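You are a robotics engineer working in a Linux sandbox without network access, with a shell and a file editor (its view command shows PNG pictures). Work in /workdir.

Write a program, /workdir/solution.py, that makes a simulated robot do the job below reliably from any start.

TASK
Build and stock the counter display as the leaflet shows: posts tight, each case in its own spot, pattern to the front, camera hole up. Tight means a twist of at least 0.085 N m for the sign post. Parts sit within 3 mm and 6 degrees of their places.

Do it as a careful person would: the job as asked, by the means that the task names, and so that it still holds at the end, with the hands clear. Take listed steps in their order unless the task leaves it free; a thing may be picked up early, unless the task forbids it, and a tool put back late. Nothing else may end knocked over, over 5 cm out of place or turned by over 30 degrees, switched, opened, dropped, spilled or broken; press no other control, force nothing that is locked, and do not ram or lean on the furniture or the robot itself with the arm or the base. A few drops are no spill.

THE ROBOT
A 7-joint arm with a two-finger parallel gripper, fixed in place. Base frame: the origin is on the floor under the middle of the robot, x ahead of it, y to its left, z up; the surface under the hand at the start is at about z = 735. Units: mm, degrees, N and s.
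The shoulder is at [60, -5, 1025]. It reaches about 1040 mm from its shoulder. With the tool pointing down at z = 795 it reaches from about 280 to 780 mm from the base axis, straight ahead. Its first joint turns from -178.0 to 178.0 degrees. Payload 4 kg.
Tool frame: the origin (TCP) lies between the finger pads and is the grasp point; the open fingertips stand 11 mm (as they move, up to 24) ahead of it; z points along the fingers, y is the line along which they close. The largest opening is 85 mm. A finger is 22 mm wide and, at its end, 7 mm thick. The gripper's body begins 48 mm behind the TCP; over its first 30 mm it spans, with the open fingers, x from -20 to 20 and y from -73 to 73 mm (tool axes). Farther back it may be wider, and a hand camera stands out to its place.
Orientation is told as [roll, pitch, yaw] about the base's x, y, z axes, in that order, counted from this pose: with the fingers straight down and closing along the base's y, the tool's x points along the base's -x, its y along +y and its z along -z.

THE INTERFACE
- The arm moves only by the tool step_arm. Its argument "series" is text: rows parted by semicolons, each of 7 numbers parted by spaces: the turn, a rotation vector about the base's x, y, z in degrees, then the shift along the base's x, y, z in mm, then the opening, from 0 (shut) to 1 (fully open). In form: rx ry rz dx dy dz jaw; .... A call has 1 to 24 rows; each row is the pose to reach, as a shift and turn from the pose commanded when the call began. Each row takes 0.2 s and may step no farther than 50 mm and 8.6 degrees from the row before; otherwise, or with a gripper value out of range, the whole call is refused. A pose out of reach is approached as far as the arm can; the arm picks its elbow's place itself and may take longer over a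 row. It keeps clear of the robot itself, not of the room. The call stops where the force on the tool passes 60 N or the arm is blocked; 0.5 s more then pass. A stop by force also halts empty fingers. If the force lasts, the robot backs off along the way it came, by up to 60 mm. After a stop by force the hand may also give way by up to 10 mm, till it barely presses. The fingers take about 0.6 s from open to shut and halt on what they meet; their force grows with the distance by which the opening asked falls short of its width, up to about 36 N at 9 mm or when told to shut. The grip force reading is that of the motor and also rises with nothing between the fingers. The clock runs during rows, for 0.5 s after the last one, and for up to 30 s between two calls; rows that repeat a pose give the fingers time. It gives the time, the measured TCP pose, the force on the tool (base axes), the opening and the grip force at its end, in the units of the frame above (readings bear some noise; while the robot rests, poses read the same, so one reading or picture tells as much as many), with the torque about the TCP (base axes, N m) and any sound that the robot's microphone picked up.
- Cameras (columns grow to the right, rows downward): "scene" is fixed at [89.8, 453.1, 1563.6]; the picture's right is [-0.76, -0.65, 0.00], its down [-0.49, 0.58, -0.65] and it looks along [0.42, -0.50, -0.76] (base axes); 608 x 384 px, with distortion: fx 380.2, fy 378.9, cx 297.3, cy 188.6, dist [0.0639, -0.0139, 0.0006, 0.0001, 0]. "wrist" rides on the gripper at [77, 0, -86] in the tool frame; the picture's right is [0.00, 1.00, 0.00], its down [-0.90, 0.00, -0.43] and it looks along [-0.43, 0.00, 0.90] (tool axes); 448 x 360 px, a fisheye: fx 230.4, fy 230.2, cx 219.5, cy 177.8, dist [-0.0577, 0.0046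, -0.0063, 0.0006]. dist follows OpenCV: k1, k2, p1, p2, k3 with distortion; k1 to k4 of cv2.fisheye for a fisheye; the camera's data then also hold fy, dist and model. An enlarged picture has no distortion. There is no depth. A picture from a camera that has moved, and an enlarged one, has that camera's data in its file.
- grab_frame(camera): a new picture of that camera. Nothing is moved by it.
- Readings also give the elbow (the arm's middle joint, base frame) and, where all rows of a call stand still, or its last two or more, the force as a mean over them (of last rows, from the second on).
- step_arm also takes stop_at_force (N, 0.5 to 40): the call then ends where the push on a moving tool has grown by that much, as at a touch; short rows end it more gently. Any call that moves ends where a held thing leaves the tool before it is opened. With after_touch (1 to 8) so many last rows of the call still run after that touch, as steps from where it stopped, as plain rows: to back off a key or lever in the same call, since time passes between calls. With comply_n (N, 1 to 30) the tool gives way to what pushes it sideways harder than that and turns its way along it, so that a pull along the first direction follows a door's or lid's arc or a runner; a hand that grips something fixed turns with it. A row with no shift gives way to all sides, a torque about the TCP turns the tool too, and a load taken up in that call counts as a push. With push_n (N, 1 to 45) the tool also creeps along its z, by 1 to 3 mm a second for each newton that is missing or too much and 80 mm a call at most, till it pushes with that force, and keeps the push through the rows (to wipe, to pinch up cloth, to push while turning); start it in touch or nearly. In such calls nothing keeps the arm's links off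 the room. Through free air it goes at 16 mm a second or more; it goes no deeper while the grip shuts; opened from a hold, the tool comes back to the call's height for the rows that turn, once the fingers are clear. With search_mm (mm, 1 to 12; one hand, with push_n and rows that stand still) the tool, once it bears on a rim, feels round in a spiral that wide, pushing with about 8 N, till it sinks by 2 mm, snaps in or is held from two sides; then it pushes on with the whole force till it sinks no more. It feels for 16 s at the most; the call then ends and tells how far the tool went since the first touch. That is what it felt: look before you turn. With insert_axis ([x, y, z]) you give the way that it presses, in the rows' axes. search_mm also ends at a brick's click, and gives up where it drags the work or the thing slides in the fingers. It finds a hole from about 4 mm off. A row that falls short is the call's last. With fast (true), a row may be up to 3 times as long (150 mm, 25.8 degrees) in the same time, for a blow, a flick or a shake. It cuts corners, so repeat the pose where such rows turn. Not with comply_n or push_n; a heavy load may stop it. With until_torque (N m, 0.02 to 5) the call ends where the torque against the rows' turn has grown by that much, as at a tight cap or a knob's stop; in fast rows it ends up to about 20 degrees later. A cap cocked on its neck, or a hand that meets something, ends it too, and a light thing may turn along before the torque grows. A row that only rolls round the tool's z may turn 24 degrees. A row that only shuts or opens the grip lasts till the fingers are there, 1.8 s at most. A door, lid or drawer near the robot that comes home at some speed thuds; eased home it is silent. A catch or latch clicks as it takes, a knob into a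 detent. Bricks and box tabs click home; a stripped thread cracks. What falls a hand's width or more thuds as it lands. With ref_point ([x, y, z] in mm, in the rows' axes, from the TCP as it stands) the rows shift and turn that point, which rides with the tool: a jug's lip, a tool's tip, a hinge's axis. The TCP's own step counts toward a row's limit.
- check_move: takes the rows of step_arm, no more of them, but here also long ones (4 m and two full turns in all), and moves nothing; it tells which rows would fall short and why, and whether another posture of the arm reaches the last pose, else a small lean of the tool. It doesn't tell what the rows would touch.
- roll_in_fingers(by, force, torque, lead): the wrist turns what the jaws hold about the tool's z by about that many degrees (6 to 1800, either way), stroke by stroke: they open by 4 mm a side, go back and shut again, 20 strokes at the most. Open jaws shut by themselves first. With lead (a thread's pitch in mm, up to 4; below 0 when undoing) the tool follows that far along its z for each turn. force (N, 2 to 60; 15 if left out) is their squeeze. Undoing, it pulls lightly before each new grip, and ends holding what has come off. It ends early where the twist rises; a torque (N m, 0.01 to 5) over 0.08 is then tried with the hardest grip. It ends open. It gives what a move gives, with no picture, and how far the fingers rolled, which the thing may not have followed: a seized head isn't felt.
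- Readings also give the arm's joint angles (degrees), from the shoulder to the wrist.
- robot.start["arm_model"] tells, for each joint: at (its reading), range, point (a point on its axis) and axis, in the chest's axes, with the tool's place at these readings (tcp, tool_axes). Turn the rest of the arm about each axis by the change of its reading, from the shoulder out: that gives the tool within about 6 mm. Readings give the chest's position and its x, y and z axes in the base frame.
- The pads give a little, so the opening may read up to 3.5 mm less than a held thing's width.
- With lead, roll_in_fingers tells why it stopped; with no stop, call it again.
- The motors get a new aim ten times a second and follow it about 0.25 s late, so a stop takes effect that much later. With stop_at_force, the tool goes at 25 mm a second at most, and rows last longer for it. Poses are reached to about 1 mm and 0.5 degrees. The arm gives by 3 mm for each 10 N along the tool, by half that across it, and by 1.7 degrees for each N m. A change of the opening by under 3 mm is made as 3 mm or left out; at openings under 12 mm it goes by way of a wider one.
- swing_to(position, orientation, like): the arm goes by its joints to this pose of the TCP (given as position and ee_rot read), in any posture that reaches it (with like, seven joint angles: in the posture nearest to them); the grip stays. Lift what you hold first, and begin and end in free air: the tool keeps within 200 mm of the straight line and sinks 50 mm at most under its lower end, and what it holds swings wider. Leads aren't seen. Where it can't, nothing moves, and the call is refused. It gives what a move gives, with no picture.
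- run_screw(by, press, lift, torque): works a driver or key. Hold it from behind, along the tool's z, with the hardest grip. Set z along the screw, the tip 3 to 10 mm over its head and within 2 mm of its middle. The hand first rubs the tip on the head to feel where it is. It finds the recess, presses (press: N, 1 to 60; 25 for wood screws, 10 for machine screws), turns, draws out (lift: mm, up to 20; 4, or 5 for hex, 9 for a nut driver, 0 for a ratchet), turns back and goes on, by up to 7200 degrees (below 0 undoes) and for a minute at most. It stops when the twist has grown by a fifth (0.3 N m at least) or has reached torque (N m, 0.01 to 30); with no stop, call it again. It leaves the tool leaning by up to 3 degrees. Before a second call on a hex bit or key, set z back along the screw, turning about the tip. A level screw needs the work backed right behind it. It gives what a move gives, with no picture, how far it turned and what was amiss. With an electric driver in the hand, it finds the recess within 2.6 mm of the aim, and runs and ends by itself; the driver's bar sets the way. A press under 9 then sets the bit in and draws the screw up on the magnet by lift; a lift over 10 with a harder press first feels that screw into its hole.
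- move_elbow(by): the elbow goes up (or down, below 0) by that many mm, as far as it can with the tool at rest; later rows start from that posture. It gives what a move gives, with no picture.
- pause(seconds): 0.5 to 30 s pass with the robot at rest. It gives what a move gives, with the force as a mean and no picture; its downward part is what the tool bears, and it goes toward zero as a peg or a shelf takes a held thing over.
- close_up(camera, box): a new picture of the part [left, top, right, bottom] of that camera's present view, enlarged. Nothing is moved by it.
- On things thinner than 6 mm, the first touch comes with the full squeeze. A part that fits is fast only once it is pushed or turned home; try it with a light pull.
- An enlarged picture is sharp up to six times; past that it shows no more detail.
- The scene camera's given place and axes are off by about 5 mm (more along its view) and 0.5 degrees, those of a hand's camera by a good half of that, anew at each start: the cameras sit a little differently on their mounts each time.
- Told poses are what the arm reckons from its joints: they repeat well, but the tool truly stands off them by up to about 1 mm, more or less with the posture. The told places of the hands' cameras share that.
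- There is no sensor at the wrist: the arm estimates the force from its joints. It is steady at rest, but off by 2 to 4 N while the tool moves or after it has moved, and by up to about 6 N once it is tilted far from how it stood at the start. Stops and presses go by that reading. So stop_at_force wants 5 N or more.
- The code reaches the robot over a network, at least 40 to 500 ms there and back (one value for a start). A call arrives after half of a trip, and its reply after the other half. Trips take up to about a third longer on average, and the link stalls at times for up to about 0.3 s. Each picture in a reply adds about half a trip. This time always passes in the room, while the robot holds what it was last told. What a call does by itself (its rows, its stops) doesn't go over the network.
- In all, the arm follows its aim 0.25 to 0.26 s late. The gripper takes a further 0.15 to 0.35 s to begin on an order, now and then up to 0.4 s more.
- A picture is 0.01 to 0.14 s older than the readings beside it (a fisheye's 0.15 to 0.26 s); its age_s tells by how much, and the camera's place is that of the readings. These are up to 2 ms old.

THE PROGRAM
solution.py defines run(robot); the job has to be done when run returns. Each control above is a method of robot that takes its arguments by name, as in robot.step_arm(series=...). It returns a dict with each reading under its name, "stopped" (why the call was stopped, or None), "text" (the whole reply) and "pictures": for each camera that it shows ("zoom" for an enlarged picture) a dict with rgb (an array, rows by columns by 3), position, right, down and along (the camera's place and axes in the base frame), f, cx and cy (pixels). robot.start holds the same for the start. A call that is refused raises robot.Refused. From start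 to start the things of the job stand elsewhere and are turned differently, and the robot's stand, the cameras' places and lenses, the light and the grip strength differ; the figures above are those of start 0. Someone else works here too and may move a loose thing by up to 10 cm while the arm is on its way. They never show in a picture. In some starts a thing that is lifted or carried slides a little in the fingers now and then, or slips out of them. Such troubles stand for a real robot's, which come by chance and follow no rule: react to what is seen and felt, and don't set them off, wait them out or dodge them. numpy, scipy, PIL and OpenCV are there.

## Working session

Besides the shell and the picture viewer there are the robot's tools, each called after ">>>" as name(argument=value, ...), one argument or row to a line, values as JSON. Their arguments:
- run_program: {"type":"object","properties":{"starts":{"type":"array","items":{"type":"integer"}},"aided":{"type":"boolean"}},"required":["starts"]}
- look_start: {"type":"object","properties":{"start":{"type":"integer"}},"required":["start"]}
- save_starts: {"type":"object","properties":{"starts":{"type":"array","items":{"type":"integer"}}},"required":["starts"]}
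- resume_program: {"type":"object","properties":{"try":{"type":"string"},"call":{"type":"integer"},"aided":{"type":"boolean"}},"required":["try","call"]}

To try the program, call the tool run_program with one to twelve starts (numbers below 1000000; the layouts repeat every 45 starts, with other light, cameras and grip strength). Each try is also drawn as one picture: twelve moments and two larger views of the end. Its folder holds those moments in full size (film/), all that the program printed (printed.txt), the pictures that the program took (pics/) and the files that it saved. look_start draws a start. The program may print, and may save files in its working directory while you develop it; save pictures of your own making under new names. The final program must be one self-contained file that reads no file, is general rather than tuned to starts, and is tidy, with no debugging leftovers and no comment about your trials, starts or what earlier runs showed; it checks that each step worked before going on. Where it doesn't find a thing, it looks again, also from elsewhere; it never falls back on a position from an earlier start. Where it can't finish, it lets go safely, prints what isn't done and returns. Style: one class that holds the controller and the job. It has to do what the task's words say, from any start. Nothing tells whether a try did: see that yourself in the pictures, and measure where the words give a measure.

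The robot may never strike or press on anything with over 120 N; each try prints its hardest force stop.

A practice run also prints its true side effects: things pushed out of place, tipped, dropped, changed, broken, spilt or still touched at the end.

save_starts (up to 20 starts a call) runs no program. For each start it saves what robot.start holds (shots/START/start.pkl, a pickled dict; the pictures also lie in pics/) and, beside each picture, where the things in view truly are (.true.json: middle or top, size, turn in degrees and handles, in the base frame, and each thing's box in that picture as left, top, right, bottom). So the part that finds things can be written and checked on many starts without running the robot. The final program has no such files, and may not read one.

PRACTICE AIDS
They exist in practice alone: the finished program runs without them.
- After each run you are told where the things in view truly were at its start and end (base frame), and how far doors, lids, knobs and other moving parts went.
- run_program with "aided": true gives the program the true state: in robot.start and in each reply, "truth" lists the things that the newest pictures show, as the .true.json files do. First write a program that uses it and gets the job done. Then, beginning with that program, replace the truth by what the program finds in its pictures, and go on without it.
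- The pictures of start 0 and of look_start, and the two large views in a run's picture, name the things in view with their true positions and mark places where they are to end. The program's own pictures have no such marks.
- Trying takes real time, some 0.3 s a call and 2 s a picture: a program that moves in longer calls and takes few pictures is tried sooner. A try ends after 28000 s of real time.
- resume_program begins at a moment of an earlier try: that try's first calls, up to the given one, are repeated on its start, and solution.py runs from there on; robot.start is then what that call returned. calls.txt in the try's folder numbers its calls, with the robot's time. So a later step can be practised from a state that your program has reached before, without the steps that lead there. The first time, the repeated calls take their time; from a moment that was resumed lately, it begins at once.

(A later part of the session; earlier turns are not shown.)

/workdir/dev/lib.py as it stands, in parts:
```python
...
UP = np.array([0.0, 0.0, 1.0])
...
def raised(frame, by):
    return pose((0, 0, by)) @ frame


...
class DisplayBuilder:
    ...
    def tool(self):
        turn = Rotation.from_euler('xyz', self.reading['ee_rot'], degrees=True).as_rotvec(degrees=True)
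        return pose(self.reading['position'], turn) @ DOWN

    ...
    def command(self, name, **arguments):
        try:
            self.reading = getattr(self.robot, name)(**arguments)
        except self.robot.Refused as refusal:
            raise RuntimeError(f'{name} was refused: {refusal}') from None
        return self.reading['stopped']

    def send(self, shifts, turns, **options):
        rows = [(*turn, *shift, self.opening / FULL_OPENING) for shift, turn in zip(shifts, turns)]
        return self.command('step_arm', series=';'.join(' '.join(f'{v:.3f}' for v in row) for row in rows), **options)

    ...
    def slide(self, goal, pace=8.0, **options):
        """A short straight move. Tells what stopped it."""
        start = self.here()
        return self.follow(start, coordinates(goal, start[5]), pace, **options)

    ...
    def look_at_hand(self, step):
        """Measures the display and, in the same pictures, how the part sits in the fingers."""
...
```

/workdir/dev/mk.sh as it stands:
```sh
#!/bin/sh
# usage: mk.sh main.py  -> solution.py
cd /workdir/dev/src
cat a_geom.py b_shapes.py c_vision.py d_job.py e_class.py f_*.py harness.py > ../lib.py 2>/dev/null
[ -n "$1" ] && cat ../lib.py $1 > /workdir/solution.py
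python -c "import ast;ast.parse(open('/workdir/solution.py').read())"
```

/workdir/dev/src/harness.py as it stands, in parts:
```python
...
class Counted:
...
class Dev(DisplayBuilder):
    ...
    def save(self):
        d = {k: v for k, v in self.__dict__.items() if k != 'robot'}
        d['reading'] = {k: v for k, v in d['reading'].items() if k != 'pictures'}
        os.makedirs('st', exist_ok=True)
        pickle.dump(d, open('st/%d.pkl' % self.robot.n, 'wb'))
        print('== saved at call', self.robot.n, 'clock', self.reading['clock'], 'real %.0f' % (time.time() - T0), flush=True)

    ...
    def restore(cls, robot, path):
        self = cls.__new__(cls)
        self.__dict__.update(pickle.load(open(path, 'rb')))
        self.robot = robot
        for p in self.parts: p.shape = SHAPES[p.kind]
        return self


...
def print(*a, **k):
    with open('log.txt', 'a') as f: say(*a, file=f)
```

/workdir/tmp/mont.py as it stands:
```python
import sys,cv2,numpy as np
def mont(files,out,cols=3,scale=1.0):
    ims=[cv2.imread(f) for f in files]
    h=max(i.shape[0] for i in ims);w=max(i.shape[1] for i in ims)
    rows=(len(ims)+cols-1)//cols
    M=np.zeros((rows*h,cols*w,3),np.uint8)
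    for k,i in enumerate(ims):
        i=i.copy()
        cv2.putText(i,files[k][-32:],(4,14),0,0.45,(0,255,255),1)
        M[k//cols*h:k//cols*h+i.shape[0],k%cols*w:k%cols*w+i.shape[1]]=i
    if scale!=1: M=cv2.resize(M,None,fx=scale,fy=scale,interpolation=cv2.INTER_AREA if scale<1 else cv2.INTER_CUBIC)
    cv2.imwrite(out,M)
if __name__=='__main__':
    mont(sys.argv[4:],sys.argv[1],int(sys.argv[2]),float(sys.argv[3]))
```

```bash
cd /workdir/runs/011_start0; cat log.txt | cut -c1-220; ls ov; tail -5 calls.txt; python ../../tmp/mont.py ../../tmp/a.png 3 0.7 $(ls ov/*post* | head -6)
```

```text
   [33] fit#99 tray+ 0.87 d=[ 0.49 -0.35 -1.97  0.16  0.08  0.02] -> [ 486.44 -390.14  755.1     0.19   -0.06  -89.9 ]
   [34] fit#100 post 0.92 d=[ 0.35 -0.95  0.37 -0.04 -0.2   0.  ] -> [ 545.35 -310.39  755.76    0.01   -0.18  -89.9 ]
  take post None hold [   0.      0.    227.49    0.     -0.   -150.  ] cost 0.6 tool [ 544.87 -309.95  983.24   -0.11   -0.12  120.1 ] j (array([-32.59,  39.15,   0.  ,  61.57,   0.  ,  79.12, -27.31]), np.float64(0.0))
  taken width 14.0 force [-0.5, -1.2, 0.6] [-28.3, 38.3, 9.8, 57.9, -6.4, 84.0, -23.3]
== saved at call 45 clock 102.7 real 18
   [50] fit#101 post 0.87 d=[ 0.91 -0.01  0.54  0.03 -0.01  0.  ] -> [546.62  -9.48 782.57  -0.27  -0.16 105.2 ]
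   [50] fit#102 plinth 0.94 d=[ 0.39 -0.14  0.68  0.02  0.04  0.02] -> [474.96 -95.45 757.75   0.04   0.02 -89.9 ]
  lined up post end [   0.     0.     0.4   -0.    -0.  -165. ] grip [  -0.78   -0.47  228.03   -0.02   -0.03 -150.  ] [-2.6, 26.4, -1.7, 79.9, 0.6, 74.0, 136.3]
== saved at call 54 clock 121.5 real 24
== saved at call 58 clock 127.0 real 26
down 13.64917464949508 [0.7, -0.6, 0.7] None
down 10.849174649495126 [0.1, -0.4, 0.8] None
down 9.249174649495103 [0.9, 0.1, 0.2] None
down 7.249174649495103 [0.4, 0.1, -0.5] None
down 5.949174649495035 [1.6, 0.6, 0.4] None
down 5.949174649495035 [0.1, 0.5, 5.2] None
down 5.949174649495035 [-0.7, 0.4, 8.5] None
down 5.949174649495035 [-0.7, 0.5, 11.4] None
   [68] fit#103 post 0.83 d=[-0.54  0.46 -0.02  0.2   0.19  0.01] -> [546.27  -9.99 763.8    0.09   0.02 104.89]
   [68] fit#104 plinth 0.95 d=[ 0.04  0.06  0.71  0.01 -0.01 -0.01] -> [475.02 -95.49 757.79   0.    -0.01 -89.91]
[  -0.39    0.38    6.02   -0.07   -0.11 -165.2 ]
== saved at call 68 clock 144.2 real 33
64 139.8 s step_arm
65 142.0 s step_arm
66 144.2 s step_arm
67 144.4 s close_up
68 144.7 s grab_framels: cannot access 'ov': No such file or directory
ls: cannot access 'ov/*post*': No such file or directory
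Traceback (most recent call last):
  File "/workdir/runs/011_start0/../../tmp/mont.py", line 14, in <module>
    mont(sys.argv[4:],sys.argv[1],int(sys.argv[2]),float(sys.argv[3]))
    ~~~~^^^^^^^^^^^^^^^^^^^^^^^^^^^^^^^^^^^^^^^^^^^^^^^^^^^^^^^^^^^^^^
  File "/workdir/runs/011_start0/../../tmp/mont.py", line 4, in mont
    h=max(i.shape[0] for i in ims);w=max(i.shape[1] for i in ims)
ValueError: max() iterable argument is empty
```

View /workdir/tmp/a.png

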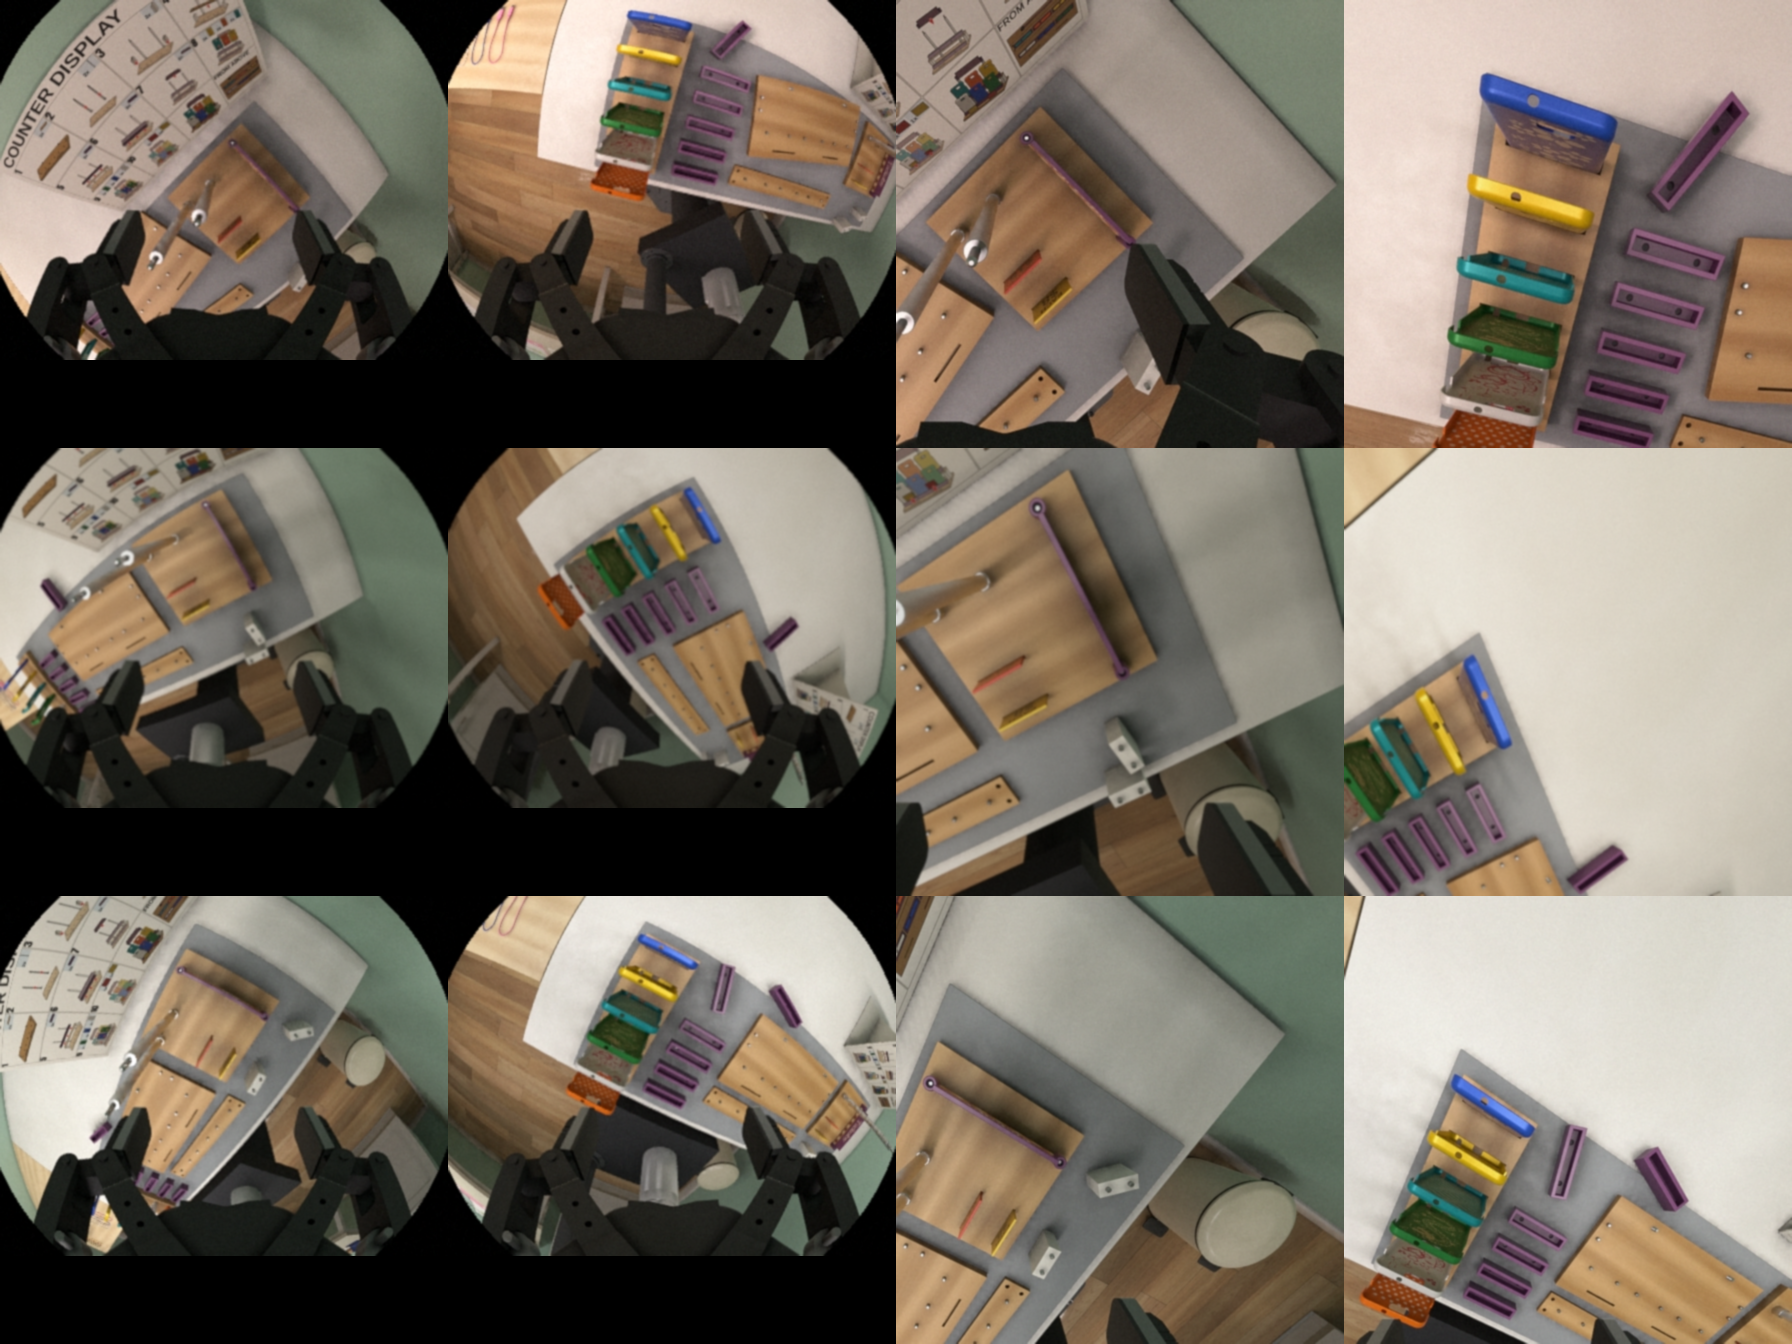

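```bash
cd /workdir/dev/src && cat > main_post.py <<'E'
def run(robot):
    b = Dev.restore(Counted(robot, 58), '/workdir/runs/011_start0/st/58.pkl'); b.draw = True
    step = b.steps[0]
    seat, hold = b.seat(step), inv(b.grip)
    z0 = (seat @ hold)[2, 3]
    def show(tag): print(tag, '%.2f' % (b.tool[2, 3] - z0), b.tool[:2, 3], 'F', b.reading['contact_force'], 'T', b.reading['ft_torque'], 'j7', b.reading['joint angles'][6], 'w', b.reading['grip_width'], b.reading['clock'], b.reading['stopped'])
    b.slide(raised(b.tool, -13), 1.0, stop_at_force=5); show('down')
    for k in range(3):
        n = 6
        b.send(np.zeros((n, 3)), np.outer(np.arange(1, n + 1) * -15, UP), push_n=5, until_torque=0.15); show('turn')
    b.look_at_hand(step)
    for k in range(6):
        b.command('roll_in_fingers', by=360, force=30, torque=0.13, lead=1.0); show('roll')
        print(b.reading['text'].split('chest axes')[0][:60], {k: v for k, v in b.reading.items() if k not in ('text', 'pictures', 'position', 'ee_rot', 'elbow', 'chest axes', 'chest position', 'joint angles', 'contact_force', 'ft_torque')})
        if k == 0: print(b.reading['text'])
    b.save()
E
../mk.sh main_post.py
```

```text
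(no output)
```

>>> resume_program(
  try="011_start0",
  call=58,
)

```text
start 0: the program ran to its end; ended at 286 s after 12 calls; force stops 0; side effects: none; picture: runs/012_start0/film.png
truly, at the start (base frame, mm): display plinth middle [475.0, -95.0, 756.0], turned -90.0 degrees; white riser middle [285.0, -403.0, 774.0], turned -167.0 degrees; white riser middle [270.0, -295.0, 774.0], turned -40.0 degrees; display shelf middle [320.0, -95.0, 749.0], turned -90.0 degrees; header sign middle [485.0, -450.0, 782.0], turned 0.0 degrees; yellow price card middle [410.0, -335.0, 770.0], turned -90.0 degrees; red offer card middle [460.0, -335.0, 770.0], turned -90.0 degrees; purple case holder middle [305.0, 145.0, 754.0], turned -90.0 degrees; teal wave phone case middle [453.0, 280.0, 822.0], turned -90.0 degrees; purple case holder middle [355.0, 145.0, 754.0], turned -90.0 degrees; orange dotted phone case middle [303.0, 280.0, 822.0], turned -90.0 degrees; purple case holder middle [405.0, 145.0, 754.0], turned -90.0 degrees; yellow star phone case middle [503.0, 280.0, 822.0], turned -90.0 degrees; purple case holder middle [466.0, 127.0, 754.0], turned 95.0 degrees; white heart phone case middle [353.0, 280.0, 822.0], turned -90.0 degrees; purple case holder middle [707.0, -73.0, 748.0], turned 80.0 degrees
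truly, at the end (base frame, mm): display plinth middle [476.0, -95.0, 756.0], turned -90.0 degrees; white riser middle [285.0, -403.0, 774.0], turned -167.0 degrees; white riser middle [270.0, -295.0, 774.0], turned -40.0 degrees; display shelf middle [320.0, -95.0, 749.0], turned -90.0 degrees; header sign middle [485.0, -450.0, 782.0], turned 0.0 degrees; yellow price card middle [410.0, -335.0, 770.0], turned -90.0 degrees; red offer card middle [460.0, -335.0, 770.0], turned -90.0 degrees; purple case holder middle [305.0, 145.0, 754.0], turned -90.0 degrees; teal wave phone case middle [453.0, 280.0, 822.0], turned -90.0 degrees; purple case holder middle [355.0, 145.0, 754.0], turned -90.0 degrees; orange dotted phone case middle [303.0, 280.0, 822.0], turned -90.0 degrees; purple case holder middle [405.0, 145.0, 754.0], turned -90.0 degrees; yellow star phone case middle [503.0, 280.0, 822.0], turned -90.0 degrees; purple case holder middle [466.0, 127.0, 754.0], turned 95.0 degrees; white heart phone case middle [353.0, 280.0, 822.0], turned -90.0 degrees; purple case holder middle [707.0, -73.0, 748.0], turned 80.0 degrees
```

```bash
cd /workdir/runs/012_start0; cat log.txt | cut -c1-420; ls ov; python ../../tmp/mont.py ../../tmp/a.png 2 0.8 ov/*post0* ov/*plinth1*
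```

```text
   [59] step_arm stopped: stopped in row 14: the force on the tool changed by as much as was asked; the commanded pose now lies on the row's line, as far along as the tool got [546.8, -10.6, 991.4] [0.5, 0.7, 1.9]
down 5.55 [546.8 -10.6] F [0.5, 0.7, 1.9] T [-0.11, -0.38, -0.18] j7 135.8 w 14.0 130.6 stopped in row 14: the force on the tool changed by as much as was asked; the commanded pose now lies on the row's line, as far along as the tool got
   [60] step_arm stopped: stopped in row 2: the torque grew by the amount asked; the commanded pose is now the measured one [546.8, -10.7, 991.4] [0.5, -0.5, 2.4]
turn 5.55 [546.8 -10.7] F [0.5, -0.5, 2.4] T [0.07, -0.18, 0.11] j7 127.8 w 14.0 131.8 stopped in row 2: the torque grew by the amount asked; the commanded pose is now the measured one
turn 5.25 [546.8 -10.5] F [-2.0, -0.4, 3.9] T [-0.05, -0.16, -0.03] j7 45.5 w 14.0 134.9 None
turn 5.15 [546.7  -9.2] F [-0.8, 2.7, 3.8] T [-0.25, 0.04, -0.07] j7 -36.5 w 14.0 138.0 None
   [64] fit#103 post 0.99 d=[-0.19  0.21  0.34 -0.05  0.21 -0.01] -> [546.58 -10.19 762.64  -0.13   0.03 -83.59]
   [64] fit#104 plinth 0.92 d=[-0.44  0.31 -0.17 -0.06  0.05  0.14] -> [475.28 -95.01 756.9   -0.01   0.09 -89.76]
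roll 4.55 [546.2  -9.8] F [0.0, 0.7, 0.9] T [-0.25, -0.29, -0.17] j7 -40.4 w 21.7 171.1 None
clock: 171.1
position: [546.2, -9.8, 990.4]
ee_rot: [-0.1, - {'stopped': None, 'clock': 171.1, 'mean force': [0.01, 0.72, 0.83], 'grip_width': 21.7, 'grip_force': 0.1, 'fingers rolled': 360.0, 'strokes': 4}
clock: 171.1
position: [546.2, -9.8, 990.4]
ee_rot: [-0.1, -0.3, 126.6]
contact_force: [0.0, 0.7, 0.9]
mean force: [0.01, 0.72, 0.83]
ft_torque: [-0.25, -0.29, -0.17]
grip_width: 21.7
grip_force: 0.1
joint angles: [15.9, 27.9, 27.6, 82.7, -13.4, 72.8, -40.4]
elbow: [253.0, 49.0, 1395.0]
chest position: [0.2, 0.1, 1024.8]
chest axes: [[1.0, 0.0, 0.0], [0.0, 1.0, 0.0], [0.0, 0.0, 1.0]]
fingers rolled: 360.0
strokes: 4
roll 4.05 [546.2  -9.4] F [-0.4, -1.1, 1.2] T [-0.05, -0.27, -0.03] j7 -43.2 w 21.7 204.0 None
clock: 204.0
position: [546.2, -9.4, 989.9]
ee_rot: [-0.1, - {'stopped': None, 'clock': 204.0, 'mean force': [-0.44, -1.15, 1.23], 'grip_width': 21.7, 'grip_force': 0.1, 'fingers rolled': 360.0, 'strokes': 4}
roll 3.25 [546.5 -10.2] F [-0.6, -0.1, 1.2] T [0.06, -0.16, -0.14] j7 -43.3 w 21.7 236.7 None
clock: 236.7
position: [546.5, -10.2, 989.1]
ee_rot: [-0.2,  {'stopped': None, 'clock': 236.7, 'mean force': [-0.65, -0.06, 1.27], 'grip_width': 21.7, 'grip_force': 0.2, 'fingers rolled': 360.0, 'strokes': 4}
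   [68] roll_in_fingers stopped: the twist at the wrist rose to the torque asked for [547.3, -10.2, 989.0] [-1.5, -0.2, 1.2]
roll 3.15 [547.3 -10.2] F [-1.5, -0.2, 1.2] T [-0.15, -0.29, 0.1] j7 -33.0 w 21.7 262.4 the twist at the wrist rose to the torque asked for
clock: 262.4
position: [547.3, -10.2, 989.0]
ee_rot: [-0.2,  {'stopped': 'the twist at the wrist rose to the torque asked for', 'clock': 262.4, 'mean force': [-1.42, -0.22, 1.15], 'grip_width': 21.7, 'grip_force': 0.0, 'fingers rolled': 163.0, 'strokes': 4}
   [69] roll_in_fingers stopped: the twist at the wrist rose to the torque asked for [547.2, -10.2, 989.0] [-0.5, -0.6, 1.2]
roll 3.15 [547.2 -10.2] F [-0.5, -0.6, 1.2] T [-0.07, -0.13, -0.15] j7 -38.0 w 21.7 274.1 the twist at the wrist rose to the torque asked for
clock: 274.1
position: [547.2, -10.2, 989.0]
ee_rot: [-0.1,  {'stopped': 'the twist at the wrist rose to the torque asked for', 'clock': 274.1, 'mean force': [-0.46, -0.55, 1.27], 'grip_width': 21.7, 'grip_force': 0.1, 'fingers rolled': 2.0, 'strokes': 2}
   [70] roll_in_fingers stopped: the twist at the wrist rose to the torque asked for [547.5, -10.7, 989.2] [-0.9, -0.1, 1.3]
roll 3.35 [547.5 -10.7] F [-0.9, -0.1, 1.3] T [-0.09, -0.33, -0.14] j7 -40.5 w 21.7 285.8 the twist at the wrist rose to the torque asked for
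clock: 285.8
position: [547.5, -10.7, 989.2]
ee_rot: [-0.1,  {'stopped': 'the twist at the wrist rose to the torque asked for', 'clock': 285.8, 'mean force': [-0.73, -0.1, 1.16], 'grip_width': 21.7, 'grip_force': 0.1, 'fingers rolled': 2.0, 'strokes': 2}
== saved at call 70 clock 285.8 real 65
064_103_post0.jpg
064_104_plinth0.jpg
064_104_plinth1.jpg
```

```bash
cd /workdir; ls; ls dev dev/src runs | head -80; wc -l dev/src/*; cat dev/mk.sh
```

```text
dev
pics
runs
shots
solution.py
start0
tmp
dev:
__pycache__
ef.py
ex.py
he0.pkl
kin.py
lib.py
m1.py
m2.py
m3.py
m4.py
m5.py
mk.sh
src
t1.py
t2.py
tools.py

dev/src:
a_geom.py
b_shapes.py
c_vision.py
d_job.py
e_class.py
f_1find.py
f_2plan.py
f_3act.py
f_find.py
harness.py
main_collect.py
main_post.py
main_prep.py

runs:
002_start1
003_start9
004_start9
005_start0
006_start1
007_start0
008_start11
008_start15
008_start4
009_start14
009_start17
009_start4
009_start7
009_start9
010_start0
010_start14
010_start9
011_start0
012_start0
  157 dev/src/a_geom.py
   98 dev/src/b_shapes.py
  134 dev/src/c_vision.py
   69 dev/src/d_job.py
  284 dev/src/e_class.py
  160 dev/src/f_1find.py
   59 dev/src/f_2plan.py
  125 dev/src/f_3act.py
    0 dev/src/f_find.py
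   87 dev/src/harness.py
   17 dev/src/main_collect.py
   16 dev/src/main_post.py
    6 dev/src/main_prep.py
 1212 total
#!/bin/sh
# usage: mk.sh main.py  -> solution.py
cd /workdir/dev/src
cat a_geom.py b_shapes.py c_vision.py d_job.py e_class.py f_*.py harness.py > ../lib.py 2>/dev/null
[ -n "$1" ] && cat ../lib.py $1 > /workdir/solution.py
python -c "import ast;ast.parse(open('/workdir/solution.py').read())"
```

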